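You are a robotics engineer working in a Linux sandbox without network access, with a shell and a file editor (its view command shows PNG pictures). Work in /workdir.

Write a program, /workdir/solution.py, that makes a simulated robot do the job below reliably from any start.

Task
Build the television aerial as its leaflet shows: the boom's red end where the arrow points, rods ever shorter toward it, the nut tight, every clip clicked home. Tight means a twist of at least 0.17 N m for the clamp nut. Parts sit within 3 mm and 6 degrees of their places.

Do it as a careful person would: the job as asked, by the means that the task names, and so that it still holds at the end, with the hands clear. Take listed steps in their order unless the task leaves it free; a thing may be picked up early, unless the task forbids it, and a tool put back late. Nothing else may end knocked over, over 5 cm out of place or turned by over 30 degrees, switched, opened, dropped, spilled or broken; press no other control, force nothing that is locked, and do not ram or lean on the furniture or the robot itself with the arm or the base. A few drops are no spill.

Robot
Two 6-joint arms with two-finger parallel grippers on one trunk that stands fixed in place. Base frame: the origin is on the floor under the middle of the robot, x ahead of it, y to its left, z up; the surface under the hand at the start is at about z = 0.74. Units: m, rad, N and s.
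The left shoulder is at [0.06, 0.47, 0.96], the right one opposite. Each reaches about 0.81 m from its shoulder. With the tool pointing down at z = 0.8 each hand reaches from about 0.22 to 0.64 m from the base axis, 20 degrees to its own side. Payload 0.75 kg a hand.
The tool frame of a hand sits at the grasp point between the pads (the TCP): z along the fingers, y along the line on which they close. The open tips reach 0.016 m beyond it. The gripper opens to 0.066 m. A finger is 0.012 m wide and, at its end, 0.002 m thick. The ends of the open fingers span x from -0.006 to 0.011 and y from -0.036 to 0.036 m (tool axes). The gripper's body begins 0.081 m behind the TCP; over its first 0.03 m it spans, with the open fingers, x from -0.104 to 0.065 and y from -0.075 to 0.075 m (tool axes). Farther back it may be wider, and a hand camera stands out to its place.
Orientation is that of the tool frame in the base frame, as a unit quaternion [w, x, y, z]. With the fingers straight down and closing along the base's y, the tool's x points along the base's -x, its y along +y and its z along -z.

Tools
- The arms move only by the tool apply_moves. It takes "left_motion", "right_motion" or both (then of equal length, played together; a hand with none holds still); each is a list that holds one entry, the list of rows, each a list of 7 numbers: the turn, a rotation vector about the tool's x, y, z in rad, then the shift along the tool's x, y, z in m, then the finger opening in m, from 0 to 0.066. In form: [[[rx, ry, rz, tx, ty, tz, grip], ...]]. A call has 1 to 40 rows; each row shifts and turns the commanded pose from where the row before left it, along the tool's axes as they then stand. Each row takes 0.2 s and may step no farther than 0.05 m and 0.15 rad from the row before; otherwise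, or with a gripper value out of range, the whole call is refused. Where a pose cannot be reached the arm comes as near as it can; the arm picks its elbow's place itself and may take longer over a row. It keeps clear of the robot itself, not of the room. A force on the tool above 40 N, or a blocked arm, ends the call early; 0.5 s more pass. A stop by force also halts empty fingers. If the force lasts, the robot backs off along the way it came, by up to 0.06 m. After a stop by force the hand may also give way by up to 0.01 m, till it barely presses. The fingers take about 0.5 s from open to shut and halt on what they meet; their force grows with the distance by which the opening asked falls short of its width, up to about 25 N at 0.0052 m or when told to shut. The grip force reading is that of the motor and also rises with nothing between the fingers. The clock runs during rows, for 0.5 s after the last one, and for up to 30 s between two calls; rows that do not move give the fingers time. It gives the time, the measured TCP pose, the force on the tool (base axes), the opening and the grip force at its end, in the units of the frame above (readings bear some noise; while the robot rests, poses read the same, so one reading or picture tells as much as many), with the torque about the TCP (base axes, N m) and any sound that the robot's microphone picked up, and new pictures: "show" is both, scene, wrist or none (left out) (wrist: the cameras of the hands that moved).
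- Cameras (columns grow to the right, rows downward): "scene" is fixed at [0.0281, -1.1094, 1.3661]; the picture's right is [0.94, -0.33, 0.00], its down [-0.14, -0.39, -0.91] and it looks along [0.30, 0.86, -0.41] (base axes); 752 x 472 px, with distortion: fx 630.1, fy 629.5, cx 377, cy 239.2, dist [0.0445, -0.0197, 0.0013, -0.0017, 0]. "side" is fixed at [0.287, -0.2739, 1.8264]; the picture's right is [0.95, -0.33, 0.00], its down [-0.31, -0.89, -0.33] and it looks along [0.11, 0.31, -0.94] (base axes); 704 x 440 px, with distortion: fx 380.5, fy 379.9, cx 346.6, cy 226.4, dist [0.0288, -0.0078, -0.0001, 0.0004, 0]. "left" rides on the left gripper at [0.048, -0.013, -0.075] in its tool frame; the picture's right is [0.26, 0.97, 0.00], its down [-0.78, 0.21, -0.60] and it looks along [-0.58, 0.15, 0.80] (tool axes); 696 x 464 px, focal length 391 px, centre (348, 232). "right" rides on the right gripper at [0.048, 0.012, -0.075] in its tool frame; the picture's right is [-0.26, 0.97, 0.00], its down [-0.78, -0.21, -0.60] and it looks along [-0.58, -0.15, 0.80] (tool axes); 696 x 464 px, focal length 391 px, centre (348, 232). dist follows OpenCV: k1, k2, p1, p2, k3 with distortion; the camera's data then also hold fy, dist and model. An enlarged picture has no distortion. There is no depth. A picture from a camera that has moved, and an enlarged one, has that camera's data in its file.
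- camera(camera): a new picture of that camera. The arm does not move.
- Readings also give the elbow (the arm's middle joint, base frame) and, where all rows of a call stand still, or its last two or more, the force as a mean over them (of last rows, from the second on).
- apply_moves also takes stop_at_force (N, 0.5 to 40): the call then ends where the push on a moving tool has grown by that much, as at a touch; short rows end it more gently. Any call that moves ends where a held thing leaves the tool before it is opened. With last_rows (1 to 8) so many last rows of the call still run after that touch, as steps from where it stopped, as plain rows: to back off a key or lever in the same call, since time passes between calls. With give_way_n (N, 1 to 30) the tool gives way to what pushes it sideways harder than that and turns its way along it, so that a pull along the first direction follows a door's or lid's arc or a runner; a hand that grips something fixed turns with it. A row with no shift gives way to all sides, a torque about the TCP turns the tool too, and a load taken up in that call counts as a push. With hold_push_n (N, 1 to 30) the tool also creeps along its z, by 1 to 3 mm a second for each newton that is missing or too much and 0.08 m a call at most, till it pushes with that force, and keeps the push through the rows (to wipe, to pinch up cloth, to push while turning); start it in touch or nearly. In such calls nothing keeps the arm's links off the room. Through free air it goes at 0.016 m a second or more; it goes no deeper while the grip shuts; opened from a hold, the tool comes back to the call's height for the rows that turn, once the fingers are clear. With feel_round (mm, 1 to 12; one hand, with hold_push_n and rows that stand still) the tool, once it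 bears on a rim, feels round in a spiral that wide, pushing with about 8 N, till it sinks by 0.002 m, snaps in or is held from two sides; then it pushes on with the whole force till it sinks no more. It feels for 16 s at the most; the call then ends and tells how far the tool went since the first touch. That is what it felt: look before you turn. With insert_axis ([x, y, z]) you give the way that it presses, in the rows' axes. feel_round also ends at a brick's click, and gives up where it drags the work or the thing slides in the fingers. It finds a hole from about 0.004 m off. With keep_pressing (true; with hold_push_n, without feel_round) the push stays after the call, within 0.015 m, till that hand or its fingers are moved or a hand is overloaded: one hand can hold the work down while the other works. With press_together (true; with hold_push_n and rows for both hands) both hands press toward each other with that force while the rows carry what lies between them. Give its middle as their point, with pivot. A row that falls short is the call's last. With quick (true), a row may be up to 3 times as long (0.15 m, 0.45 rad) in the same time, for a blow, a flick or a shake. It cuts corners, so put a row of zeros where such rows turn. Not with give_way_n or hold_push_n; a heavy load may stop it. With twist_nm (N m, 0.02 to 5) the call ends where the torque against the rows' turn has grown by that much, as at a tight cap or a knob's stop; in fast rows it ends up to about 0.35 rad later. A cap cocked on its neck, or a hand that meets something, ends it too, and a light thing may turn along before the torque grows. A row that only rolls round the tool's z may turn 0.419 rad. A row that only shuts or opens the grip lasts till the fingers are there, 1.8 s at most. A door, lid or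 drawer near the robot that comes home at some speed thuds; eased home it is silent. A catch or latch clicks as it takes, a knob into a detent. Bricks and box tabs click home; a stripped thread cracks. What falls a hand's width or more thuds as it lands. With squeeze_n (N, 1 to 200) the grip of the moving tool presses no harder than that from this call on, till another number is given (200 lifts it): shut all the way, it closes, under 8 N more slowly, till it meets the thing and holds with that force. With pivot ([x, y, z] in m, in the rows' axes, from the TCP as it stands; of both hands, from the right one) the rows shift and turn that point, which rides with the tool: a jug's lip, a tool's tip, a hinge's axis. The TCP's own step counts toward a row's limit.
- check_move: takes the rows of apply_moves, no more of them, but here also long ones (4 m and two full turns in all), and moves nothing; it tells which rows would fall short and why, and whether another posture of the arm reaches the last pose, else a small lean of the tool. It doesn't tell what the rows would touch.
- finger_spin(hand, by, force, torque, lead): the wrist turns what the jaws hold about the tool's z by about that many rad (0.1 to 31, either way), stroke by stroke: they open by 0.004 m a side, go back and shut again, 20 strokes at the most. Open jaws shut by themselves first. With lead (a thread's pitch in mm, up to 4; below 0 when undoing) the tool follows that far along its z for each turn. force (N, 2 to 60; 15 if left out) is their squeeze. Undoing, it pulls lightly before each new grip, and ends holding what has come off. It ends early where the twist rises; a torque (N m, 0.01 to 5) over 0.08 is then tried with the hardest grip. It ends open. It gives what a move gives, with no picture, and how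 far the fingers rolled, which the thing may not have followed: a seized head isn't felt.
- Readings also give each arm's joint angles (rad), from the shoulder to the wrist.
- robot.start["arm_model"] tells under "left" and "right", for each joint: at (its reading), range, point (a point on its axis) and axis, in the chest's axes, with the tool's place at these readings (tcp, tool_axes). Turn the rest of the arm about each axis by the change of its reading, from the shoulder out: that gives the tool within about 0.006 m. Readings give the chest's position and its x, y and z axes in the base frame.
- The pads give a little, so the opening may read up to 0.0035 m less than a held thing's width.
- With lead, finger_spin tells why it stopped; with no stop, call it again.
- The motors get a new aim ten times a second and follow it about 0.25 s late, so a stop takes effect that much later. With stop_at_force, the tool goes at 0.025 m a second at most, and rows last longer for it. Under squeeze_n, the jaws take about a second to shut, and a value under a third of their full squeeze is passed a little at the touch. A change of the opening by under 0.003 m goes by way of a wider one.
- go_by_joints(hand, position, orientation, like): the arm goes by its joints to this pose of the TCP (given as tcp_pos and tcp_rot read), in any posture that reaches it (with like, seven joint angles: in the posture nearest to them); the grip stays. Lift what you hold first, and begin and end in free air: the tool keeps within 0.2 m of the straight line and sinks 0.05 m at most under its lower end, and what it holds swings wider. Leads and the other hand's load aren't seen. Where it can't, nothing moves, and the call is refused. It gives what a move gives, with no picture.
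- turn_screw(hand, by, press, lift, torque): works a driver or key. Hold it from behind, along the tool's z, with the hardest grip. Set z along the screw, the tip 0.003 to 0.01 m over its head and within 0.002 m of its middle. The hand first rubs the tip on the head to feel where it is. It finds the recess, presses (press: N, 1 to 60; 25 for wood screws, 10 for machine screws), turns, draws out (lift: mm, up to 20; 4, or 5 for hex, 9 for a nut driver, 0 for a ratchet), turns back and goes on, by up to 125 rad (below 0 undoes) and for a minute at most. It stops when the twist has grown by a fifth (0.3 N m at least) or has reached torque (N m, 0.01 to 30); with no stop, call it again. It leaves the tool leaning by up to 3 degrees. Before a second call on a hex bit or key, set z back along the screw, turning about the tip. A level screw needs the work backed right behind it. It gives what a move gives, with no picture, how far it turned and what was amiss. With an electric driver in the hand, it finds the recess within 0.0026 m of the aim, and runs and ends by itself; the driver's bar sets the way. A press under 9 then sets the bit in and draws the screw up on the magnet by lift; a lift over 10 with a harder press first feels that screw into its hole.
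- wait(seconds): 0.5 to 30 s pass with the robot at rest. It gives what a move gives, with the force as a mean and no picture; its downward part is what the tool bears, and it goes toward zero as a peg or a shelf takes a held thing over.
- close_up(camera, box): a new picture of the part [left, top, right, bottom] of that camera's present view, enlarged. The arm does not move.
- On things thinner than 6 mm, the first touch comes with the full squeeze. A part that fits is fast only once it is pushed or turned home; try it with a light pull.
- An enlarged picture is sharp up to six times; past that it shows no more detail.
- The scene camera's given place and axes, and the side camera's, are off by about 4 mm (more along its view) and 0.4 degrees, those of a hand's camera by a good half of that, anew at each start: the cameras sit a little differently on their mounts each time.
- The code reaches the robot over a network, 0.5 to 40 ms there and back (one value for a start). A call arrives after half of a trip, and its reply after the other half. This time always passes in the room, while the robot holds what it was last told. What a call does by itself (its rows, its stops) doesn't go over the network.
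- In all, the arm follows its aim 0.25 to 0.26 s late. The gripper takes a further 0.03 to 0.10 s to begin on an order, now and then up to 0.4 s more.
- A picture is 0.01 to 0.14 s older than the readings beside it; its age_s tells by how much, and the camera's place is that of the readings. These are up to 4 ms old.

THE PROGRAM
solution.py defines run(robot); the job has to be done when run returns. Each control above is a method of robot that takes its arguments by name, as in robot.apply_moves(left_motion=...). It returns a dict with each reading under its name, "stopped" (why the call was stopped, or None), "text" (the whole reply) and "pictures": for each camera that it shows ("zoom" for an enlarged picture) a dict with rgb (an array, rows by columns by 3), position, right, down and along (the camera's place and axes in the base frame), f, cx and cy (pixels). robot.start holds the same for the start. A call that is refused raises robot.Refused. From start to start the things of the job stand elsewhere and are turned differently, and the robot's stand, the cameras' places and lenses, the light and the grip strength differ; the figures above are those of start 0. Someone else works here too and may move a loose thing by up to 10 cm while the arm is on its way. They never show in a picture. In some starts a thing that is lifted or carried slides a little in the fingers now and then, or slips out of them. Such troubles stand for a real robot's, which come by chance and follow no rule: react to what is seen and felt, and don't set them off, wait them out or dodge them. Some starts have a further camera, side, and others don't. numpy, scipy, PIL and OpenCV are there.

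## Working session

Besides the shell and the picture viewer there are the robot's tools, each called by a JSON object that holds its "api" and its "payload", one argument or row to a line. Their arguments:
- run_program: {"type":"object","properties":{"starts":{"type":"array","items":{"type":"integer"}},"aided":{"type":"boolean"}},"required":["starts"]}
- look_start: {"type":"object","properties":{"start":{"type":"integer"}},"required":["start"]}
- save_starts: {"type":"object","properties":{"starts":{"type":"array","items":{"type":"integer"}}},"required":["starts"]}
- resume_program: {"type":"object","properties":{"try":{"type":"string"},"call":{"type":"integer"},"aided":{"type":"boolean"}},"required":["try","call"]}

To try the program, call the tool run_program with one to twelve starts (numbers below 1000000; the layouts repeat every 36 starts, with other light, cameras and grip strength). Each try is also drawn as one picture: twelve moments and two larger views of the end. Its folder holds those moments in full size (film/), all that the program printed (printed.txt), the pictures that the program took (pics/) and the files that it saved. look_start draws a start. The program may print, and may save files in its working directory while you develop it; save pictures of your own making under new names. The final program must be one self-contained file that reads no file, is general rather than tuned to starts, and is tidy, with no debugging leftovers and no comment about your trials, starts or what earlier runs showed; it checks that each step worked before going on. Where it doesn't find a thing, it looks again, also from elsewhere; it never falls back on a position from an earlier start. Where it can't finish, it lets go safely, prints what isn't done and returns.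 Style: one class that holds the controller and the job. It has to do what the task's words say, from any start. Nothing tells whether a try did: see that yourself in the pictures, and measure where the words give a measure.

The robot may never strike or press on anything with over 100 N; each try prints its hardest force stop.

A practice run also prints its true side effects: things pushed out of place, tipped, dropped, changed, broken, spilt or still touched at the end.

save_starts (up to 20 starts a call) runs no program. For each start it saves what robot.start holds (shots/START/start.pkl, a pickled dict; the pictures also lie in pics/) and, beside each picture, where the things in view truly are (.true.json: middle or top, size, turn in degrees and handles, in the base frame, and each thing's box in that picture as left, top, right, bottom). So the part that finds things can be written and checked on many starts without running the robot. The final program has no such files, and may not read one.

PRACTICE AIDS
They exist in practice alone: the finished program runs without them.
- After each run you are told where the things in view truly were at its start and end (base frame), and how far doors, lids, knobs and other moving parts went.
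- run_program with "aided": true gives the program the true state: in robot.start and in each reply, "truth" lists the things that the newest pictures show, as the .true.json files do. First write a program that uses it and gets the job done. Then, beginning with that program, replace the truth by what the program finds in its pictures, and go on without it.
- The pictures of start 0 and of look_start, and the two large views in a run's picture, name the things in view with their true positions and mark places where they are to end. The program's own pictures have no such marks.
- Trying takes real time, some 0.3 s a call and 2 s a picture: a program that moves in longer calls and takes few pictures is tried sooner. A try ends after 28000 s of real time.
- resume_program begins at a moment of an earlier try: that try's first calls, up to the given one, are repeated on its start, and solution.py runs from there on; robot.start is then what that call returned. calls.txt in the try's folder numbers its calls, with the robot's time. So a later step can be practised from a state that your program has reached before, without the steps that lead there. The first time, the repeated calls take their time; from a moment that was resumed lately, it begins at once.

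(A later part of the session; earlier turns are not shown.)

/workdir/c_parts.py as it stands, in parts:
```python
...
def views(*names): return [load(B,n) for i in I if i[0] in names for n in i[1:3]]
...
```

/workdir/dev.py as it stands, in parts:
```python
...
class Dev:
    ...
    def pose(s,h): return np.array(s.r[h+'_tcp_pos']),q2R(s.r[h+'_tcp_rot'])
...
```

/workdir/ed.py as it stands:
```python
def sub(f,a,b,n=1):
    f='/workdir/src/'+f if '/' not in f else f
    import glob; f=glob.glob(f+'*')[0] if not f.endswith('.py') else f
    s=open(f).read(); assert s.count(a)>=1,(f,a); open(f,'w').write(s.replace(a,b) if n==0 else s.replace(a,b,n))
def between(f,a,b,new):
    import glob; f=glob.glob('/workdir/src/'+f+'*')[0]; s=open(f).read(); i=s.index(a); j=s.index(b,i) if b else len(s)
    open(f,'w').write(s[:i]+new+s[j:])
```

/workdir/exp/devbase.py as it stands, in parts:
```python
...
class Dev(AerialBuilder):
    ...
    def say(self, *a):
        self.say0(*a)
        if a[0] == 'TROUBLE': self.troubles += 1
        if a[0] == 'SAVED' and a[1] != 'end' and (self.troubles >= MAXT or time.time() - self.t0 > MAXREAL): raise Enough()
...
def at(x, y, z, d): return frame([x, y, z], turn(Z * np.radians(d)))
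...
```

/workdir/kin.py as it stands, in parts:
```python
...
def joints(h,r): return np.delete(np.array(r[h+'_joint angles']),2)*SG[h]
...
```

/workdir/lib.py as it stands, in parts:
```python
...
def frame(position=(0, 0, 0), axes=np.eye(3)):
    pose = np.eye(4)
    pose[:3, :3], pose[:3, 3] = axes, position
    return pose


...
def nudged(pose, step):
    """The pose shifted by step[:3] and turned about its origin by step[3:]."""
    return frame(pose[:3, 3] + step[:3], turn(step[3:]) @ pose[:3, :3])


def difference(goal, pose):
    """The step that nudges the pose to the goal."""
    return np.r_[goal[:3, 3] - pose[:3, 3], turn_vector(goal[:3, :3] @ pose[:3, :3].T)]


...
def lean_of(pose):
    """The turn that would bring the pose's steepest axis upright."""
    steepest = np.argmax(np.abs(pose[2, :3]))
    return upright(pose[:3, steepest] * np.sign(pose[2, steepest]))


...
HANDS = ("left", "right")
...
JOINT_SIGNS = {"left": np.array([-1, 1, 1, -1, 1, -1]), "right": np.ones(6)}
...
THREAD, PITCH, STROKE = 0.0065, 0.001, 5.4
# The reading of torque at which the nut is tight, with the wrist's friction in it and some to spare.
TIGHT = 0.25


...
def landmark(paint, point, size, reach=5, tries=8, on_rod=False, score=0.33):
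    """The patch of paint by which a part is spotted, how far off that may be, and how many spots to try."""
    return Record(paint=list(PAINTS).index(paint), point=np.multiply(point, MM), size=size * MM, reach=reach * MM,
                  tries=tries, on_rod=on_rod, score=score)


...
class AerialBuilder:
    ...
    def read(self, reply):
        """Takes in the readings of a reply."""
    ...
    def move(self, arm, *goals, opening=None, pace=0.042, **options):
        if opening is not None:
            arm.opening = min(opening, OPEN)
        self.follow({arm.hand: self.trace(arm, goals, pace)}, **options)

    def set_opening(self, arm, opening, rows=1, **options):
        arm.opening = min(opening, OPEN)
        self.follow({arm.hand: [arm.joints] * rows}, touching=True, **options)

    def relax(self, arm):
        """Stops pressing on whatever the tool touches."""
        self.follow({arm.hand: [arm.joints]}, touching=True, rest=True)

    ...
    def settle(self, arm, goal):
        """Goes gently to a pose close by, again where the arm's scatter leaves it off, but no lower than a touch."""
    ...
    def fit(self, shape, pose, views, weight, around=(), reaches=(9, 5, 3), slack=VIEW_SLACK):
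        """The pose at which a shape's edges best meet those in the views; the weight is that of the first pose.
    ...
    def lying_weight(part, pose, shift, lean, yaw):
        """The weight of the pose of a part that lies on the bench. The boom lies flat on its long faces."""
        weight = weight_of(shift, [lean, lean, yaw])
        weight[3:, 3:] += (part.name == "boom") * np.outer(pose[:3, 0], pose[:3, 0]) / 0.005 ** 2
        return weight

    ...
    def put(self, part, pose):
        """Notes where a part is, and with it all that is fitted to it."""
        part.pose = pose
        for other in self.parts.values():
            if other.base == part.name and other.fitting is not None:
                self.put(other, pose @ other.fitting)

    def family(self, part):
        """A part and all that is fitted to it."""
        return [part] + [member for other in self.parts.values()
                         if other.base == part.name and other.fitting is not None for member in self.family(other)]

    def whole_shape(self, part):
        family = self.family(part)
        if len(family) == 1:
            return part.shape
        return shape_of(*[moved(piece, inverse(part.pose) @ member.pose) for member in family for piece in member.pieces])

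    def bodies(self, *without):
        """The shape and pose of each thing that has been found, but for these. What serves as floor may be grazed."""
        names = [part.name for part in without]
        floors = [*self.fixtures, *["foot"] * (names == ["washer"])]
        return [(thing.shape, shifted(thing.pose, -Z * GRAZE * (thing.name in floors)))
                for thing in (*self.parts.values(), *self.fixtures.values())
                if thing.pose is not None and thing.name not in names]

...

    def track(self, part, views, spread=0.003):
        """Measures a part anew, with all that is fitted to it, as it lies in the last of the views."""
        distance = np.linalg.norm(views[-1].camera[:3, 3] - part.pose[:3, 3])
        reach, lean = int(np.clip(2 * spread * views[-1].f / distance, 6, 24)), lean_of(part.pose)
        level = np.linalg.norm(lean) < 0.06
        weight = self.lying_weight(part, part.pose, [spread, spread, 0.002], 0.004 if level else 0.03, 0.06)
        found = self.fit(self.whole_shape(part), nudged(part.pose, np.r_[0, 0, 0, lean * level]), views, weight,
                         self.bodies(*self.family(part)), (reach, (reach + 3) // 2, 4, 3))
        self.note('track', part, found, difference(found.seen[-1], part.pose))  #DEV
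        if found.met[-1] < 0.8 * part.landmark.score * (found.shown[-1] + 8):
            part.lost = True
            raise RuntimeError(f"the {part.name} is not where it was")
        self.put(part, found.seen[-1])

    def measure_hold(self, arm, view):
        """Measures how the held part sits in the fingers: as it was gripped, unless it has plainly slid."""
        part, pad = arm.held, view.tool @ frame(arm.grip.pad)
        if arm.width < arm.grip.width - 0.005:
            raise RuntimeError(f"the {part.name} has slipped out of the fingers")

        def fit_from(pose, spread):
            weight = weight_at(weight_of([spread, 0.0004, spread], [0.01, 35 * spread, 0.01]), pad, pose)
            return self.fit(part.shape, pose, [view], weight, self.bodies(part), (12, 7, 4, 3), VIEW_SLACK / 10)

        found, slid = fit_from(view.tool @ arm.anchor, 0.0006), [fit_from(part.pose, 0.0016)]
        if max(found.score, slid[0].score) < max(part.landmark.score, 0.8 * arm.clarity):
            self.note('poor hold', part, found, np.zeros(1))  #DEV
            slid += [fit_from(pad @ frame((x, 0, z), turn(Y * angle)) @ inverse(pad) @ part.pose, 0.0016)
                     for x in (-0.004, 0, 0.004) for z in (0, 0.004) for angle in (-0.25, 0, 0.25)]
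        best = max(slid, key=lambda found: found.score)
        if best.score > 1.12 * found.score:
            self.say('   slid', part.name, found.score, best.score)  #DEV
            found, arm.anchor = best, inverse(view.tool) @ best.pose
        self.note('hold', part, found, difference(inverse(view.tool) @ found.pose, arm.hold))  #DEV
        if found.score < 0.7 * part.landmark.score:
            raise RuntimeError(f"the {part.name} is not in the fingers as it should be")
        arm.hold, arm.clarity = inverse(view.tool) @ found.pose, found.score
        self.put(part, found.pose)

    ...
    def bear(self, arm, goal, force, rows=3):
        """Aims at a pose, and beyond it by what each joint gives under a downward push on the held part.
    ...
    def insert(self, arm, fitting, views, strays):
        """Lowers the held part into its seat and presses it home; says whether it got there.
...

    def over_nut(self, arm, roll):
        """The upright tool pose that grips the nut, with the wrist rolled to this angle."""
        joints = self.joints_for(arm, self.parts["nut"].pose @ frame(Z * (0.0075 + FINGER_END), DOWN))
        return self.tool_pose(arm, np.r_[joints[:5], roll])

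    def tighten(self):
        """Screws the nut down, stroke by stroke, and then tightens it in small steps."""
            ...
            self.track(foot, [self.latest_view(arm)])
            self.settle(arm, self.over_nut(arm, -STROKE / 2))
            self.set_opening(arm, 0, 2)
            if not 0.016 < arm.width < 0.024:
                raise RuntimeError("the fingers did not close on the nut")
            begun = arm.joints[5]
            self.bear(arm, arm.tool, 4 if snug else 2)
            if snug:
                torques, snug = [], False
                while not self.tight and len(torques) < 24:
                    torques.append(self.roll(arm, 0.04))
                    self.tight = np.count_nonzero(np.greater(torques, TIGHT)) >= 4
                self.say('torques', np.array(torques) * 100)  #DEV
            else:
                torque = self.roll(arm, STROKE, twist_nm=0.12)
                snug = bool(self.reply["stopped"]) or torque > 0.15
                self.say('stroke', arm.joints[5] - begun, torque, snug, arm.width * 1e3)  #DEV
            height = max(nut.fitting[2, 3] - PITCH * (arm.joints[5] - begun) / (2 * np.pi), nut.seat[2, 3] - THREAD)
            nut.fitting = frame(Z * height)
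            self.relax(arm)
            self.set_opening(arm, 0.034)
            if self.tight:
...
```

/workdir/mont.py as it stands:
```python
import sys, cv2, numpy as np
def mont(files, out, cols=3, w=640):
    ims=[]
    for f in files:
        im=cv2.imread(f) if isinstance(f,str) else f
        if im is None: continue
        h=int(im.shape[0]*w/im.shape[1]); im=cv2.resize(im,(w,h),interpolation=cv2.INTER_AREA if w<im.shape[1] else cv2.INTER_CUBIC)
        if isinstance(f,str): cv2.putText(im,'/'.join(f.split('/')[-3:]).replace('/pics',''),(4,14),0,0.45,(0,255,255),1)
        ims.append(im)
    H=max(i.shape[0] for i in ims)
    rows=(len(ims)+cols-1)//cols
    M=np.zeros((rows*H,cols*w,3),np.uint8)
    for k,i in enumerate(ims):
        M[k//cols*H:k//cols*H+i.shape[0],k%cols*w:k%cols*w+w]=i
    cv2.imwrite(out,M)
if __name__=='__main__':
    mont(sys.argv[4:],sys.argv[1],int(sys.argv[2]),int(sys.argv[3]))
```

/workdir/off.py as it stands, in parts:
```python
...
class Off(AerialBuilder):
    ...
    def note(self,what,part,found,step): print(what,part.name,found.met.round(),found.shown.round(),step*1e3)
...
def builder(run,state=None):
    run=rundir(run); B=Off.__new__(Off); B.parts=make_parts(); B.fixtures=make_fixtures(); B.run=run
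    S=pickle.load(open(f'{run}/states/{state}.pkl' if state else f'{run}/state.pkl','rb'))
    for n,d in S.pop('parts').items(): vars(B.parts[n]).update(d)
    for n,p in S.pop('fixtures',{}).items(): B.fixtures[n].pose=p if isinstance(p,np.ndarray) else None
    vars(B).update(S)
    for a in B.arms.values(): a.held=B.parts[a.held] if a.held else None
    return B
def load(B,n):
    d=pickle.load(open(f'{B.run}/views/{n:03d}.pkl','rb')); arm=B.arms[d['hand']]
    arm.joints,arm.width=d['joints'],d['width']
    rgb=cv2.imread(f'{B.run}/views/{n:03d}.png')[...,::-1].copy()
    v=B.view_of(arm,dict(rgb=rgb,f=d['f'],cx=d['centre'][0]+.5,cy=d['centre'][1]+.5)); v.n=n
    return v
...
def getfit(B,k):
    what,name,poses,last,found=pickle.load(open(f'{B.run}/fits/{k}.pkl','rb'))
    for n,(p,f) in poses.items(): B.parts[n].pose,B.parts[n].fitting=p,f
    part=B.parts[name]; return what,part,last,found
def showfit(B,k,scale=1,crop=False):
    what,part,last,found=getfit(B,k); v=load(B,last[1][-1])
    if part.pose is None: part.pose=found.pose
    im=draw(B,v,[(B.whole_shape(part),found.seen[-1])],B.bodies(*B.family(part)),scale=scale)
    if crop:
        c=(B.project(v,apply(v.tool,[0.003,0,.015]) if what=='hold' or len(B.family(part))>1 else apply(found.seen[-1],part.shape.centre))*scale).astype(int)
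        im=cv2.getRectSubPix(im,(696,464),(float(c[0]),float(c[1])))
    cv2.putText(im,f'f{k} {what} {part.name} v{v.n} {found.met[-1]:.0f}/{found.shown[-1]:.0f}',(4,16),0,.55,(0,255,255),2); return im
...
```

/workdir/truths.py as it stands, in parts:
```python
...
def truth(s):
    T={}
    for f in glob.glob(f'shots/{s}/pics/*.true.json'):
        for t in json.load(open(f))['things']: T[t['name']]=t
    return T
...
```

View /workdir/runs/046_start40/film.png

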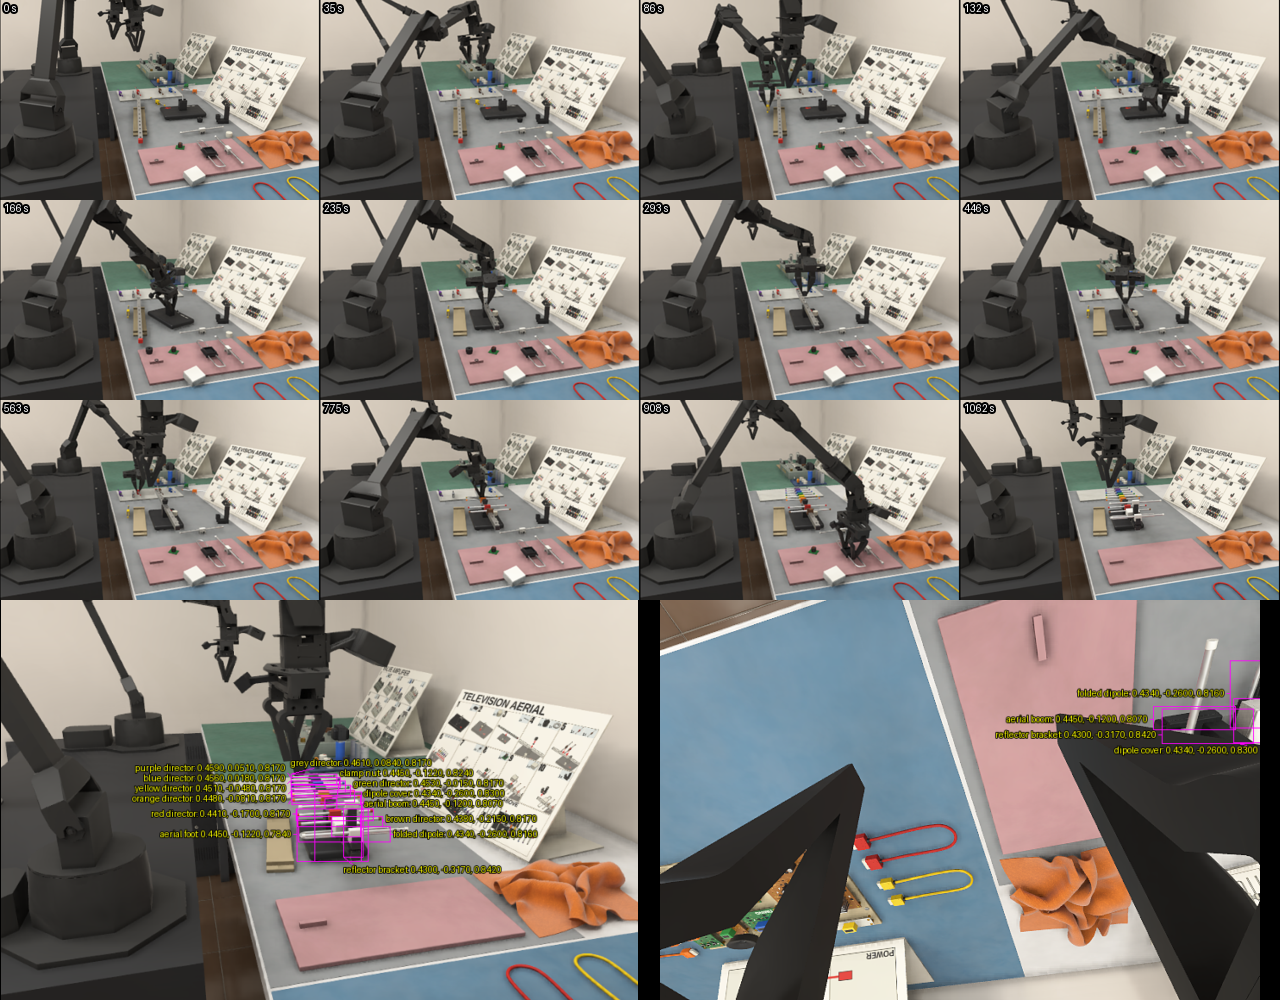

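```bash
cd /workdir; export OMP_NUM_THREADS=1; cat > endv.py <<'E'
import sys,glob; from mont import mont
fs=[sorted(glob.glob(d+'/views/*.png'))[-1] for d in sorted(glob.glob(f'runs/{sys.argv[1]}_*'))]
print(fs); mont(fs,'tmp/m.png',4,450)
E
python3 endv.py 046; for d in runs/04[456]_*; do echo $d $(grep -h " stroke " $d/log.txt | awk '{printf "%d%s ", $5*100, ($6=="True"?"*":"")}') $(grep -h torques $d/log.txt | cut -d' ' -f4- | tr -s ' ') F$(grep -h "gripped nut" $d/log.txt | tail -1 | awk '{print $7}'); done | cut -c6-220
```

```text
['runs/046_start10/views/234.png', 'runs/046_start40/views/223.png', 'runs/046_start43/views/223.png', 'runs/046_start45/views/252.png', 'runs/046_start47/views/236.png', 'runs/046_start48/views/262.png', 'runs/046_start50/views/296.png', 'runs/046_start6/views/217.png']
044_start10 6 5 7 6 5 5 19* [15.2 16.3 16.2 19.1 21.3 18.2 23.2 20.2 24.2 25.1 28.2 30.1 26.2] F25.7
044_start11 9 6 1 1 9 4 -12* [20.2 22.1 22.2 21.2 27.8 21.3 28.2 25.2 30.8] F28.1
044_start12 1 3 6 8 2 5 -17* [11.1 13. 11. 7. 8.1 6.9 11. -3. 5. 7. -3. 15.9 25.9 25.8 22.8 25.8 19.3 29.9] F22.9
044_start14 0 3 4 4 7 1 -13* [26. 28. 29.1 31. ] F28.9
044_start4 8 5 7 16* 3 9 -17* [14.7 10. 14.8 13.6 11.8 11.7 14.8 7. 10.1 9. 6.2 12.8 15.6 16.7 15.7 10.1 9.7 9.1 11.1 12.6 13.8 7.8 11.8 16.6] [18. 18.1 11.1 17. 16.8 16.1 20.1 21.2 30.9 31.9 28. 27. ] F32.9
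044_start7 6 6 6 7 4 2 -17* [20. 27. 23. 23. 22. 19. 21. 23.9 13.1 15. 10. 14. 10. 7. 6. 2.1 -3. 5.1 4. 19. 26. 28.9 29.1] F32.7
044_start8 3 9 7 4 7 15* 0* [ 4.9 10. 8.8 7.8 9.8 15. 14.8 7.8 11. 8.9 13.9 16.9 16.9 15.9 8.9 7.9 8.8 6.9 7.8 8. 7.8 7.9 9.1 12. ] [36.8 38.8 22.9 41.8 38.9] F28.9
044_start9 3 7 0 4 1 1 -8* [22. 12. 17. 12. 13. 10. 6. 6. 1. -3. 6. 15. 25. 32. 34. 33. 36.] F33.1
045_start15 3 6 2 3 1 5 2 -7* [14.7 9.1 9.9 -2.9 4. 5.1 11.1 9.1 28. 27. 20.1 28. 29.1] F33.3
045_start16 6 4 7 5 6 1 8 -13* [25. 22. 21.1 28. 26.2 25.9] F32
045_start18 -1 1 0 1 -2 0 -13* [ 8.9 -6.8 4. 3. 7.9 15.9 18. 19.9 22.9 23. 25.9 20.9 22.3 26.1 24.9 28. 29.8] F20.9
045_start19 0 2 6 0 2 3 -12* [14.9 29.1 26.9 25. 27.1] F28.3
045_start40 8 10 4 12 10 4 7 -19* [15.7 17.8 18.5 24.5 25.3 36.8 31.4 27.3] F32.8
045_start5 2 8 3 8 6 10 11 0* [24.9 17.9 25. 32.8 26. 30.8 27.3] F33.2
045_start6 5 4 1 0 5 4 -7* [ 7.1 19. 8. 5. 5. 12. 13.1 16.1 25.1 31.9 25.1 26.1] F32.8
045_start8 6 10 11 12 11 10 22* [10.1 23.8 20.7 21.8 24.7 25.8 29.8 19.8 20.8 21.8 16.9 19.9 25. 20. 19.9 33.8 34.8] F29.5
046_start10 5 0 3 0 0 7 12 -7* [20. 17. 20. 18. 18. 18.1 16. 6.1 24.1 30.1 35. 33.9 30.8] F26.3
046_start40 6 7 11 13 12 5 13 -17* [30. 27.1 29.1 30.1] F33.1
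046_start43 2 4 3 1 3 7 -10* [27. 26. 24. 26. 25. 24. 24. 25.] F29.2
046_start45 1 2 7 4 4 3 -18* [19. 25. 28. 25.1 26.9 28. ] F28.9
046_start47 11 4 5 0 7 4 -12* [24.9 15.1 22. 20. 22.9 18.1 19. 20. 30. 27. 30. 28. ] F32.7
046_start48 4 2 0 7 8 1 14 -4* [22. 20. 24. 26. 29.1 26.1 26.1] F33.4
046_start50 7 8 2 6 6 7 10 -22* [19. 17.9 13. 10.9 6. 13. 7. 4. 5. 13. 21. 28.1 22.1 23. 32. 30.1 29.1] F25.1
046_start6 -2 7 3 3 7 5 14 -12* [17. 23. 26.9 27. 30. 32.9] F32.7
```

View /workdir/tmp/m.png

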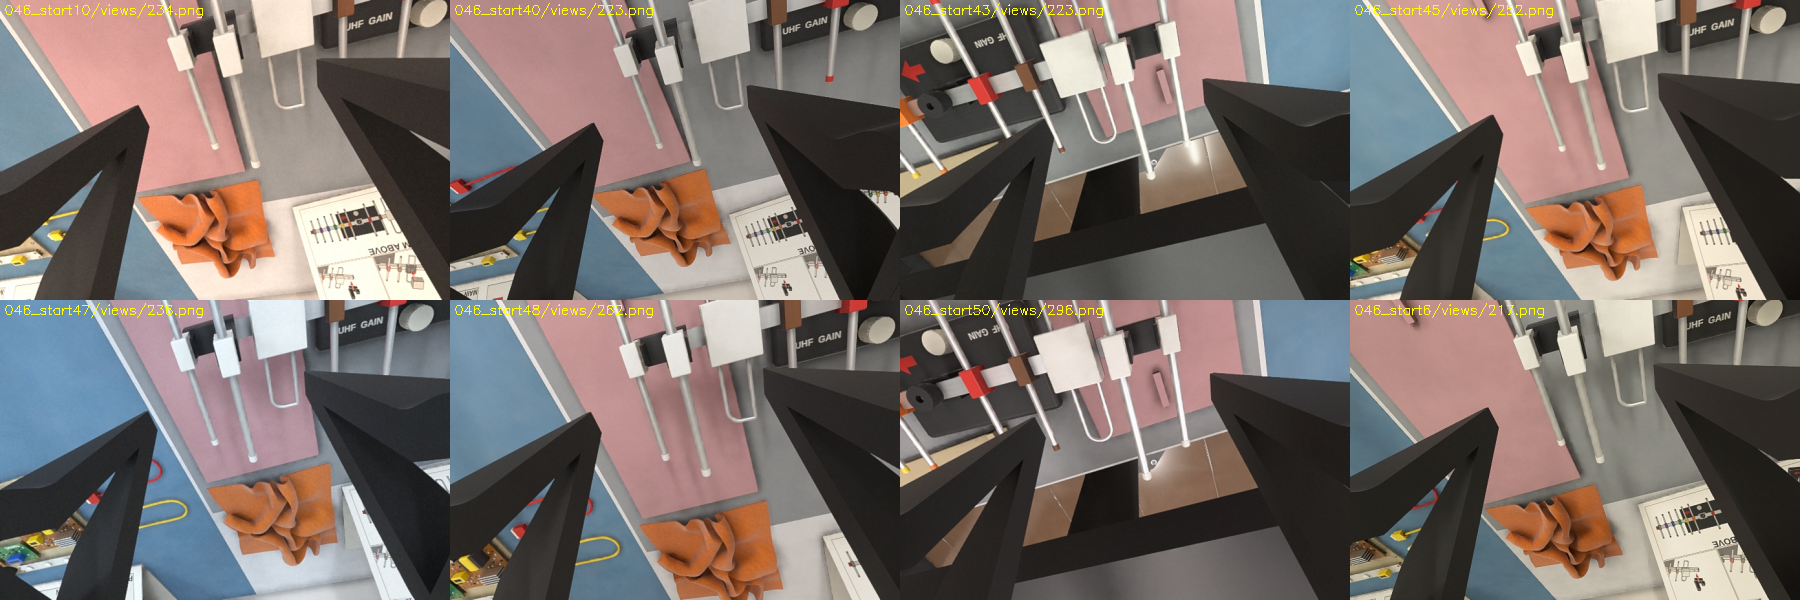

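```bash
cd /workdir; for s in 40 43; do grep -n "DONE nut" runs/046_start$s/log.txt; done; cat > exp/nut.py <<'E'
class Nut(Dev):
    def roll(self, arm, angle, **options):
        t = super().roll(arm, angle, show="both", **options)
        n, f = self.truth.get('clamp nut', {}), self.truth.get('aerial foot', {})
        self.say('ROLL', '%.3f' % t, 'q5 %.1f' % np.degrees(arm.joints[5]), 'w %.1f' % (arm.width * 1e3), 'nut', n.get('yaw'), n.get('centre'), 'foot', f.get('yaw'), np.array(self.reply[arm.hand + '_ft_force']))
        return t
def run(robot):
    def miss(f):
        S = pickle.load(open(f, 'rb'))
        return sum(np.abs(np.delete(robot.start[h + '_joint angles'], 2) * JOINT_SIGNS[h] - S['arms'][h].joints).sum() for h in HANDS)
    B = Nut(robot, min(open('/workdir/tmp/resume.txt').read().split(), key=miss))
    B.tighten()
    arm = B.arms['right']; nut = B.parts['nut']
    for k in range(2):
        B.say('AGAIN open'); B.move(arm, B.over_nut(arm, -1.0) @ frame(-Z * 0.03), opening=0.034); B.settle(arm, B.over_nut(arm, -1.0))
        for _ in range(8): B.roll(arm, 0.04)
        B.say('AGAIN shut'); B.set_opening(arm, 0, 2); B.bear(arm, arm.tool, 4)
        for _ in range(30): B.roll(arm, 0.04)
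        B.relax(arm); B.set_opening(arm, 0.034); B.move(arm, arm.tool @ frame(-Z * 0.03), pace=0.015)
E
cat build.py
```

```text
202:[307.4 c169] DONE nut
164:[275.4 c135] DONE nut
"""build.py [exp/foo.py]: concatenates src/ into lib.py; solution.py = lib + final run() or a dev experiment"""
import glob,sys
lib=''.join(open(f).read() for f in sorted(glob.glob('/workdir/src/*.py')))
open('/workdir/lib.py','w').write(lib)
if len(sys.argv)>1:
    if sys.argv[1]!='lib':
        open('/workdir/solution.py','w').write(lib+'\n\n'+open('/workdir/exp/devbase.py').read()+'\n\n'+open(sys.argv[1]).read())
else:
    lib=''.join(l for l in lib.splitlines(True) if '#DEV' not in l)
    open('/workdir/solution.py','w').write(lib+'\n\ndef run(robot):\n    AerialBuilder(robot).build()\n')
```

```bash
cd /workdir; ls runs/046_start40/states/169.pkl runs/046_start43/states/135.pkl > tmp/resume.txt; sed -i 's#^#/workdir/#' tmp/resume.txt; cat tmp/resume.txt; python3 build.py exp/nut.py
```

```text
/workdir/runs/046_start40/states/169.pkl
/workdir/runs/046_start43/states/135.pkl
```

{"api": "resume_program", "payload": {
  "try": "046_start40",
  "call": 168,
  "aided": true
}}

```text
start 40: the program ran to its end; ended at 642 s after 178 calls; force stops 0; side effects: none; picture: runs/047_start40/film.png
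truly, at the start (base frame, m): aerial foot middle [0.538, -0.069, 0.784], turned 177.0 degrees; aerial boom middle [0.345, -0.098, 0.763], turned -99.0 degrees; washer middle [0.335, -0.428, 0.757], turned -90.0 degrees; balun board middle [0.43, -0.36, 0.756], turned 65.0 degrees; clamp nut middle [0.58, -0.163, 0.748], turned 6.0 degrees; gain knob middle [0.63, -0.311, 0.748], turned -94.0 degrees; brown director middle [0.518, 0.24, 0.758], turned 176.0 degrees; red director middle [0.4, 0.248, 0.758], turned 0.0 degrees; orange director middle [0.704, 0.209, 0.75], turned -121.0 degrees; yellow director middle [0.466, 0.084, 0.75], turned -164.0 degrees; green director middle [0.698, 0.33, 0.75], turned 95.0 degrees; blue director middle [0.576, 0.238, 0.758], turned 9.0 degrees; purple director middle [0.307, 0.242, 0.758], turned -175.0 degrees; grey director middle [0.368, 0.202, 0.758], turned 172.0 degrees; folded dipole middle [0.5, -0.428, 0.758], turned 0.0 degrees; dipole cover middle [0.412, -0.527, 0.756], turned -71.0 degrees
truly, at the end (base frame, m): aerial foot middle [0.446, -0.123, 0.784], turned 85.0 degrees; aerial boom middle [0.446, -0.12, 0.807], turned 85.0 degrees; balun board middle [0.402, -0.381, 0.756], turned 51.0 degrees; clamp nut middle [0.446, -0.123, 0.824], turned 8.0 degrees; gain knob middle [0.486, -0.126, 0.773], turned -98.0 degrees; brown director middle [0.518, 0.24, 0.758], turned 176.0 degrees; red director middle [0.4, 0.248, 0.758], turned 0.0 degrees; orange director middle [0.704, 0.209, 0.75], turned -121.0 degrees; yellow director middle [0.311, -0.014, 0.75], turned 171.0 degrees; green director middle [0.698, 0.33, 0.75], turned 95.0 degrees; blue director middle [0.576, 0.238, 0.758], turned 9.0 degrees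; purple director middle [0.307, 0.242, 0.758], turned -175.0 degrees; grey director middle [0.368, 0.202, 0.758], turned 172.0 degrees; folded dipole middle [0.5, -0.428, 0.758], turned 0.0 degrees; dipole cover middle [0.412, -0.527, 0.756], turned -71.0 degrees; reflector bracket middle [0.662, -0.194, 0.775], turned -12.0 degrees
```

```bash
cd /workdir; grep "ROLL\|AGAIN\|torques" runs/047_start40/log.txt | sed 's/\[[0-9.]* c[0-9]*\] //; s/ROLL //; s/\[0.44[0-9], -0.12[0-9], //' | cut -c1-90
```

```text
0.130 q5 154.5 w 20.7 nut 114 0.83] foot 84 [2.4 0.4 7.5]
0.148 q5 154.4 w 20.1 nut 170 0.829] foot 85 [ 6.5  5.1 11. ]
0.149 q5 154.5 w 19.4 nut -138 0.828] foot 85 [3.2 2.7 7.8]
0.090 q5 153.9 w 19.4 nut -91 0.827] foot 85 [5.  5.  7.1]
0.100 q5 153.9 w 19.6 nut -43 0.826] foot 85 [0.8 1.6 8.1]
0.070 q5 154.1 w 20.1 nut 6 0.825] foot 85 [2.8 0.5 9.1]
0.090 q5 153.8 w 20.5 nut 57 0.825] foot 85 [-2.7 -1.1  6.3]
-0.090 q5 -135.3 w 20.7 nut 37 0.824] foot 85 [5.4 4.7 3.6]
0.203 q5 -154.0 w 19.4 nut 37 0.824] foot 85 [-5.4 -4.   6.7]
0.202 q5 -152.9 w 19.4 nut 36 0.824] foot 85 [-5.6 -4.6  6.4]
0.242 q5 -151.9 w 19.4 nut 35 0.824] foot 85 [-0.1  2.   8. ]
0.311 q5 -150.9 w 19.4 nut 34 0.824] foot 85 [1.  2.  8.1]
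0.253 q5 -149.9 w 19.4 nut 33 0.824] foot 85 [-6.3 -3.8  7.2]
0.321 q5 -148.9 w 19.4 nut 32 0.824] foot 85 [0.3 1.9 8.5]
0.332 q5 -148.0 w 19.4 nut 31 0.824] foot 85 [-0.4  0.6  8.5]
torques [20.3 20.2 24.2 31.1 25.3 32.1 33.2]
AGAIN open
0.059 q5 -55.6 w 34.0 nut 31 0.824] foot 85 [ 8.7  6.1 -0.4]
0.090 q5 -53.8 w 34.0 nut 31 0.824] foot 85 [ 5.6  5.  -0.2]
0.100 q5 -51.9 w 34.0 nut 31 0.824] foot 85 [ 6.6  5.7 -0.4]
0.040 q5 -50.0 w 34.0 nut 31 0.824] foot 85 [5.9 4.9 0.5]
0.110 q5 -48.0 w 34.0 nut 31 0.824] foot 85 [ 6.4  4.6 -0.1]
0.050 q5 -46.2 w 34.0 nut 31 0.824] foot 85 [-3.6 -2.8 -1.5]
0.070 q5 -44.3 w 34.0 nut 31 0.824] foot 85 [ 1.6  1.6 -0.7]
0.100 q5 -42.4 w 34.0 nut 31 0.824] foot 85 [ 2.7  2.7 -0.4]
AGAIN shut
0.299 q5 -41.1 w 20.7 nut 30 0.824] foot 85 [-0.7 -1.1  8.8]
0.329 q5 -40.2 w 20.7 nut 29 0.824] foot 85 [-8.7 -7.9  5. ]
0.259 q5 -39.2 w 20.7 nut 28 0.824] foot 85 [-3.3 -4.2  6.2]
0.299 q5 -38.3 w 20.7 nut 27 0.824] foot 85 [-8.1 -7.1  5.9]
0.329 q5 -37.4 w 20.7 nut 26 0.824] foot 85 [-2.7 -2.6  6.3]
0.339 q5 -36.6 w 20.7 nut 26 0.824] foot 85 [-8.4 -6.9  5. ]
0.319 q5 -35.8 w 20.7 nut 25 0.824] foot 85 [-7.8 -7.3  5.7]
0.379 q5 -35.0 w 20.7 nut 24 0.824] foot 85 [-9. -7.  5.]
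0.481 q5 -34.5 w 20.7 nut 24 0.824] foot 85 [ 9.3  7.2 11.9]
0.330 q5 -33.8 w 20.7 nut 23 0.824] foot 85 [-3.1 -2.8  6.9]
0.389 q5 -33.1 w 20.7 nut 23 0.824] foot 85 [-8.7 -6.3  5.5]
0.379 q5 -32.4 w 20.7 nut 22 0.824] foot 85 [-7.2 -7.4  5.6]
0.349 q5 -31.7 w 20.7 nut 22 0.824] foot 85 [-7.3 -7.2  5.3]
0.359 q5 -31.0 w 20.7 nut 21 0.824] foot 85 [-8.  -6.6  5.1]
0.369 q5 -30.2 w 20.7 nut 21 0.824] foot 85 [-7.9 -6.5  5.7]
0.511 q5 -29.7 w 20.7 nut 21 0.824] foot 85 [ 4.5  1.7 10.3]
0.359 q5 -28.9 w 20.7 nut 20 0.824] foot 85 [-7.3 -7.9  4.8]
0.490 q5 -28.4 w 20.7 nut 20 0.824] foot 85 [ 3.5  1.2 10.9]
0.359 q5 -27.6 w 20.7 nut 20 0.824] foot 85 [-7.8 -6.5  5.9]
0.389 q5 -26.8 w 20.7 nut 19 0.824] foot 85 [-7.1 -7.5  5.6]
0.441 q5 -26.3 w 20.7 nut 19 0.824] foot 85 [ 4.1  1.8 10. ]
0.339 q5 -25.4 w 20.7 nut 19 0.824] foot 85 [-7.2 -7.3  6.6]
0.349 q5 -24.6 w 20.7 nut 18 0.824] foot 85 [-7.  -6.6  5. ]
0.440 q5 -24.0 w 20.7 nut 18 0.824] foot 85 [ 2.6  2.2 10.5]
0.329 q5 -23.2 w 20.7 nut 18 0.824] foot 85 [-4.7 -4.   6.4]
0.349 q5 -22.3 w 20.7 nut 18 0.824] foot 85 [-7.9 -6.7  5.3]
0.319 q5 -21.4 w 20.7 nut 17 0.824] foot 85 [-6.8 -7.2  6.2]
0.319 q5 -20.4 w 20.7 nut 17 0.824] foot 85 [-7.  -5.8  3.7]
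0.400 q5 -19.7 w 20.7 nut 17 0.824] foot 85 [ 3.1  2.3 11.5]
0.280 q5 -18.6 w 20.7 nut 17 0.824] foot 85 [-7.1 -6.2  5.3]
AGAIN open
0.038 q5 -55.7 w 33.8 nut 17 0.824] foot 85 [ 2.9  3.2 -1. ]
-0.020 q5 -53.7 w 33.8 nut 17 0.824] foot 85 [-3.  -2.5 -2.2]
0.080 q5 -51.7 w 33.8 nut 17 0.824] foot 85 [6.5 4.7 0.6]
0.069 q5 -49.8 w 33.8 nut 17 0.824] foot 85 [8.3 5.3 0.7]
0.020 q5 -48.0 w 33.8 nut 17 0.824] foot 85 [-5.8 -5.1 -2.7]
0.060 q5 -46.1 w 33.8 nut 17 0.824] foot 85 [ 3.   1.7 -0.3]
0.080 q5 -44.3 w 33.8 nut 17 0.824] foot 85 [2.9 2.  0.1]
0.040 q5 -42.5 w 33.8 nut 17 0.824] foot 85 [ 1.8  0.1 -1.1]
AGAIN shut
0.480 q5 -42.0 w 19.4 nut 16 0.824] foot 85 [10.1  6.7 11.6]
0.440 q5 -41.6 w 19.4 nut 16 0.824] foot 85 [ 8.1  5.7 11. ]
0.441 q5 -41.3 w 19.4 nut 16 0.824] foot 85 [ 6.7  6.2 10.6]
0.381 q5 -40.9 w 19.4 nut 16 0.824] foot 85 [ 7.7  5.8 11.4]
0.480 q5 -40.5 w 19.4 nut 15 0.824] foot 85 [ 9.   7.1 11.4]
0.400 q5 -40.1 w 19.4 nut 15 0.824] foot 85 [6.3 4.7 9.7]
0.511 q5 -39.8 w 19.4 nut 15 0.824] foot 85 [ 9.3  7.5 10.2]
0.381 q5 -39.3 w 19.4 nut 14 0.824] foot 85 [7.2 4.1 8.3]
0.530 q5 -39.0 w 19.4 nut 14 0.824] foot 85 [8.8 6.2 9.9]
0.420 q5 -38.6 w 19.4 nut 14 0.824] foot 85 [7.9 5.1 9.5]
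0.421 q5 -38.3 w 19.4 nut 14 0.824] foot 85 [6.9 5.6 8.6]
0.401 q5 -37.9 w 19.4 nut 13 0.824] foot 85 [7.1 6.  9.4]
0.481 q5 -37.5 w 19.4 nut 13 0.824] foot 85 [9.4 7.3 8.8]
0.410 q5 -37.1 w 19.4 nut 13 0.824] foot 85 [ 1.1 -0.3  6.8]
0.490 q5 -36.7 w 19.4 nut 13 0.824] foot 85 [2.9 0.7 8.3]
0.370 q5 -36.3 w 19.4 nut 12 0.824] foot 85 [ 1.2 -0.6  6.6]
0.501 q5 -35.9 w 19.4 nut 12 0.824] foot 85 [3.8 1.5 7.3]
0.350 q5 -35.5 w 19.6 nut 12 0.824] foot 85 [0.6 0.7 6.2]
0.420 q5 -35.1 w 19.6 nut 11 0.824] foot 85 [ 0.9 -0.1  7.2]
0.490 q5 -34.7 w 19.6 nut 11 0.824] foot 85 [2.4 0.6 8.3]
0.370 q5 -34.2 w 19.6 nut 11 0.824] foot 85 [ 0.5 -0.3  6.9]
0.480 q5 -33.8 w 19.6 nut 11 0.824] foot 85 [1.9 1.3 8. ]
0.480 q5 -33.4 w 19.6 nut 10 0.824] foot 85 [2.8 1.1 7.8]
0.289 q5 -33.0 w 19.6 nut 10 0.824] foot 85 [-3.2 -2.8  5.7]
0.479 q5 -32.6 w 19.6 nut 10 0.824] foot 85 [-2.2 -2.4  6. ]
0.480 q5 -32.1 w 19.6 nut 9 0.824] foot 85 [3.5 1.2 6.7]
0.449 q5 -31.7 w 19.6 nut 9 0.824] foot 85 [-2.7 -3.1  6.4]
0.479 q5 -31.3 w 19.6 nut 9 0.824] foot 85 [-1.6 -2.8  5.9]
0.459 q5 -30.9 w 19.6 nut 8 0.824] foot 85 [-1.5 -2.7  4.9]
0.389 q5 -30.5 w 19.6 nut 8 0.824] foot 85 [-1.7 -1.7  7. ]
```

```bash
cd /workdir; cat > tmp/e63.py <<'E'
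import sys; sys.path.insert(0,'/workdir')
from ed import *
sub('10_','''# The reading of torque at which the nut is tight, with the wrist's friction in it and some to spare.
TIGHT = 0.25
''','''# The twist at which the nut is tight, what the wrist's friction may add to its reading, and the reading aimed at.
TIGHT, WRIST_FRICTION, AMPLE = 0.17, 0.12, 0.36
''')
sub('70_','''                torques, snug = [], False
                while not self.tight and len(torques) < 24:
                    torques.append(self.roll(arm, 0.04))
                    self.tight = np.count_nonzero(np.greater(torques, TIGHT)) >= 4
                self.say('torques', np.array(torques) * 100)  #DEV
''','''                self.tight, snug = self.wrench(arm) > TIGHT + WRIST_FRICTION, False
''')
sub('70_','''    def over_nut(self''','''    def wrench(self, arm):
        """Turns the hand on in small steps until the torque is ample; gives the most that it read, as a mean of five."""
        torques, most = [0.0] * 4, 0.0
        while most < AMPLE and len(torques) < 50:
            torques.append(self.roll(arm, 0.05))
            most = max(most, np.mean(torques[-5:]))
        self.say('torques', np.array(torques[4:]) * 100, most)  #DEV
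        return most

    def over_nut(self''')
E
python3 tmp/e63.py; for s in 45 48 50; do echo == $s; grep -n -B7 -A6 "TROUBLE" runs/046_start$s/log.txt | grep -v "SAVED\|settle" | cut -c1-170; done | head -120
```

```text
== 45
620-[1006.8 c560]  f321 track foot v [222, 223] 0.52 of 283 [ 0.3  0.2 -0.4 -0.4 -1.8 -0.2]
621-[1006.8 c560] sight bracket [-0.6  1.2 17.3  6.7 -2.3  0.2]
622-[1009.6 c562]  f322 hold bracket v [224] 0.67 of 597 [-0.   0.   0.  -0.2 -0.7 -0.2]
623-[1009.6 c562]  f323 track foot v [223, 224] 0.40 of 278 [-0.3  1.8 -0.9 12.1  3.4  3.9]
624-[1009.6 c562] sight bracket [-0.1  0.3  8.6 -9.5  9.2 -3.7]
625-[1011.4 c564]  f324 hold bracket v [225] 0.67 of 594 [ 0.  -0.   0.   0.1  0.7  0.2]
626-[1011.4 c564]  f325 track foot v [225] 0.31 of 259 [ 0.  -0.3  0.1  1.8 -7.  10.8]
627:[1011.4 c564] TROUBLE the foot is not where it was
629-[1023.8 c572]  f326 track bracket v [226] 0.71 of 371 [0.3 0.1 1.6 1.2 2.8 5. ]
630-[1036.6 c577]  f327 find foot v [230, 231] 0.61 of 1584 [0.]
632-[1036.6 c577] seat bracket right 1.63 [   0.2   -0.1 -100. ]
633-[1053.5 c578]  f328 track bracket v [232] 0.73 of 349 [ 0.6  0.2 -0.8 -0.8 -0.8 -2.1]
== 48
537-[930.3 c501]    ROBOT ['heard: snap']
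538-[934.4 c505]  f293 track foot v [204] 0.60 of 1914 [-0.6 -1.1  1.  -1.1  0.3  0.9]
539-[934.4 c505]  f294 check dipole v [204] 0.61 of 614 [-0.3  0.   0.3 -2.5  7.8  2.1]
540-[934.4 c505] DONE dipole
542-[934.4 c505] seat balun right 0.59 [   0.2   -0.4 -100. ]
543-[940.7 c506]  f295 track balun v [205] 0.00 of 234 [-0.4  0.2  0.   0.5  0.7  0.4]
544:[940.7 c506] TROUBLE the balun is not where it was
546-[954.9 c511]  f296 find balun v [207, 210] 0.48 of 136 [0.]
547-[954.9 c511] seat balun right 4.88 [-38.    2.2 -92.5]
548-[966.5 c512]  f297 track balun v [211] 0.40 of 176 [ 2.6 -0.3 -0.4 -0.4 -0.6 -6.6]
549-[968.1 c513]  f298 track balun v [211, 212] 0.54 of 161 [ 0.   0.2  0.1 -0.8 -4.9  1.4]
== 50
66-[186.9 c63]  f39 hold knob v [45] 0.50 of 124 [ 0.8 -0.2 -0.4 -7.2 18.1 -1. ]
67-[192.3 c65]  f40 hold knob v [46] 0.78 of 122 [ -0.    0.   -0.5  11.  -21.    0.9]
68-[198.3 c70]  f41 track knob v [47] 0.82 of 75 [-0.3  0.4  0.7 -0.   0.1 -3.1]
70-[198.3 c70] shift nut right 1.92 [ 480.4 -290.1  744.7] 0.276
71-[204.0 c71]  f42 track nut v [48] 0.73 of 96 [ 0.4 -0.1  0.8  0.3  0.3  5.1]
72-[205.4 c72]  f43 track nut v [48, 49] 0.00 of 138 [-0.2  0.1  0.4 -0.2 -0.2  3.1]
73:[205.4 c72] TROUBLE the nut is not where it was
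75-[220.5 c77]  f44 find nut v [50, 54] 0.75 of 53 [0.]
76-[220.5 c77] shift nut right 1.85 [ 480.4 -290.1  744.7] -29.7
77-[234.1 c78]  f45 track nut v [55] 0.61 of 96 [  0.8   1.2   1.1  -0.5  -0.3 -11.6]
78-[235.4 c79]  f46 track nut v [55, 56] 0.58 of 138 [-0.   0.3  0.6  0.  -0.3 -3.4]
--
352-[801.2 c381] seat orange director left 1.9 [ 25.7  -2.8 -96.6]
353-[805.1 c382]  f181 track orange director v [147] 0.55 of 145 [ -1.4  -4.   -1.5  -1.   -3.1 -65.4]
354-[806.5 c383]  f182 track orange director v [147, 148] 0.46 of 177 [ 0.1  0.2 -3.3  1.6 -0.6 -2.7]
357-[811.2 c386] gripped orange director 18 12 25
358:[816.3 c390] TROUBLE the fingers did not close on the orange director
360-[827.4 c395]  f183 find orange director v [150, 154] 0.61 of 158 [0.]
361-[827.4 c395] shift orange director left 13.5 [501.9 435.1 745.4] -89.7
362-[841.0 c396]  f184 track orange director v [155] 0.67 of 191 [ -0.4  -0.5  -0.5 -17.3  18.3   0.8]
363-[842.4 c397]  f185 track orange director v [155, 156] 0.66 of 173 [-0.   0.  -0.6 -4.1 -1.6  2.8]
--
496-[1024.9 c505]  f254 track foot v [200, 201] 0.55 of 559 [ 0.3  0.4  0.1 -0.9  0.   0.9]
497-[1024.9 c505] sight grey director [-1.5  0.2  6.6 -1.9  9.1  3.3]
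498-[1027.6 c508]  f255 hold grey director v [202] 0.49 of 175 [ 0.1 -0.  -0.1 -1.7  2.4 -0.6]
499-[1027.6 c508]  f256 track foot v [201, 202] 0.56 of 576 [-0.3 -0.2  0.1  0.5 -0.   0.5]
500-[1027.6 c508] sight grey director [ 0.6 -1.  19.   2.2 -2.7 -1.3]
501-[1030.4 c510]  f257 hold grey director v [203] 0.50 of 174 [-0.1  0.1  0.1 -0.2 -2.1  0.7]
502-[1030.4 c510]  f258 track foot v [202, 203] 0.29 of 523 [ 0.2  0.5 -0.7  8.8 -1.6  4.8]
503:[1030.4 c510] TROUBLE the foot is not where it was
505-[1042.3 c518]  f259 track grey director v [204] 0.52 of 137 [-0.2 -1.3  0.5 -0.2  0.6  6.9]
506-[1054.8 c523]  f260 find foot v [208, 209] 0.59 of 1165 [0.]
508-[1054.8 c523] seat grey director left 0.674 [  -0.6    0.  -100. ]
509-[1071.1 c524]  f261 track grey director v [210] 0.52 of 136 [ -0.7  -0.3  -1.1  -0.3   0.6 -11.8]
--
516-[1083.5 c530]  f265 track foot v [213] 0.53 of 579 [-0.8  0.2  0.2 -0.7  2.  -3. ]
517-[1083.5 c530] sight grey director [ 0.1 -1.4 33.1 -3.  -2.   2.1]
518-[1084.8 c532]  f266 hold grey director v [214] 0.51 of 184 [  0.1  -0.    0.    1.3 -11.9   0.9]
519-[1084.8 c532]  f267 track foot v [213, 214] 0.54 of 586 [-0.1 -0.2  0.7 -0.8  0.8  0.1]
520-[1084.8 c532] sight grey director [ 0.  -0.5 16.9  9.9 -1.2 -0.6]
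521-[1087.4 c534]  f268 hold grey director v [215] 0.49 of 184 [-0.1  0.   0.1  0.  -2.3  1.9]
522-[1087.4 c534]  f269 track foot v [214, 215] 0.30 of 489 [ 0.6  0.7 -0.2  0.9 -1.9  5.7]
523:[1087.4 c534] TROUBLE the foot is not where it was
525-[1102.7 c542]  f270 track grey director v [216] 0.54 of 142 [ 1.  -0.6  0.1 -0.5  0.3 -0.2]
526-[1117.5 c547]  f271 find foot v [220, 221] 0.59 of 1157 [0.]
528-[1117.5 c547] seat grey director left 1.94 [  -0.6   -0.  -100. ]
529-[1130.2 c548]  f272 track grey director v [222] 0.48 of 138 [ 1.1  0.9  0.6  0.7 -0.6 10.4]
```

```bash
cd /workdir; export OMP_NUM_THREADS=1; cat > tmp/e64.py <<'E'
import sys; sys.path.insert(0,'/workdir')
from ed import *
between('70_','    def track(self','    def measure_hold','''    def track(self, part, views, spread=0.003):
        """Measures a part anew, with all that is fitted to it, as it lies in the last of the views.

        If it is not found so, it may have been pushed or tipped since the earlier ones."""
        distance, lean = np.linalg.norm(views[-1].camera[:3, 3] - part.pose[:3, 3]), lean_of(part.pose)
        for some, spread, level in ((views, spread, np.linalg.norm(lean) < 0.06), (views[-1:], 0.004, False)):
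            reach = int(np.clip(2 * spread * views[-1].f / distance, 6, 24))
            weight = self.lying_weight(part, part.pose, [spread, spread, 0.002], 0.004 if level else 0.03, 0.06)
            found = self.fit(self.whole_shape(part), nudged(part.pose, np.r_[0, 0, 0, lean * level]), some, weight,
                             self.bodies(*self.family(part)), (reach, (reach + 3) // 2, 4, 3))
            self.note('track', part, found, difference(found.seen[-1], part.pose))  #DEV
            if found.met[-1] > 0.8 * part.landmark.score * (found.shown[-1] + 8):
                return self.put(part, found.seen[-1])
        part.lost = True
        raise RuntimeError(f"the {part.name} is not where it was")

''')
E
python3 tmp/e64.py; python3 build.py lib; cat > tmp/b6.py <<'E'
import sys,re; sys.path.insert(0,'/workdir')
from off import *
for run,ks in (('046_start45',(323,325)),('046_start50',(258,269,43,182)),('046_start48',(295,))):
    B=builder(run)
    for k in ks:
        what,part,last,found=getfit(B,k); vs=[load(B,n) for n in last[1]]
        print('--',run,k)
        try: B.track(part,vs,0.002)
        except RuntimeError as e: print(e)
B=builder('046_start50'); ims=[showfit(B,258),showfit(B,269),showfit(B,182)]
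B=builder('046_start45'); ims+=[showfit(B,325)]
mont(ims,'tmp/m.png',2,696)
E
python3 tmp/b6.py; grep "^c5\(08\|09\|10\|3[234]\) " runs/046_start50/readings.txt | cut -c1-120
```

```text
-- 046_start45 323
track foot [155. 116.] [422. 279.] [-0.3   1.81 -0.91 12.08  3.37  3.94]
-- 046_start45 325
track foot [69.] [255.] [ 0.37  2.35 -1.53 -3.53 -7.49  8.46]
track foot [117.] [277.] [ 0.23  0.22  2.35 24.6  -8.57  6.27]
-- 046_start50 258
track foot [318. 157.] [580. 523.] [ 0.25  0.45 -0.74  8.77 -1.64  4.84]
track foot [315.] [544.] [-0.03  0.25  0.14 -9.75  2.2  -0.97]
-- 046_start50 269
track foot [321. 149.] [576. 490.] [ 0.63  0.66 -0.18  0.86 -1.93  5.66]
track foot [284.] [503.] [  0.17   0.28   1.43 -21.25   2.66  -0.84]
-- 046_start50 43
track nut [76.  0.] [ 97. 138.] [-0.18  0.12  0.38 -0.21 -0.24  3.12]
track nut [1.] [140.] [ 0.84 -5.08  0.89  2.25  2.79  2.13]
the nut is not where it was
-- 046_start50 182
track orange director [81. 85.] [138. 177.] [ 0.07  0.16 -3.28  1.62 -0.57 -2.72]
-- 046_start48 295
track balun [0.] [234.] [-0.01  0.04 -0.01  0.47  0.68 -0.79]
track balun [0.] [234.] [ 0.01  0.12 -0.01 -0.02  0.03 -0.79]
the balun is not where it was
c509 1030.4 l [449.  173.3 839.4] F [ 0.5  0.8 10.3] T [34. 41.  2.] q [-38.6  34.7  81.5   3.   62.6 -31.4] w 10.9 25
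c533 1087.4 l [445.  173.9 836. ] F [-9.   9.1  8.5] T [24. 13.  3.] q [-38.7  35.2  81.3   2.5  63.6 -31.1] w 11.0 25
```

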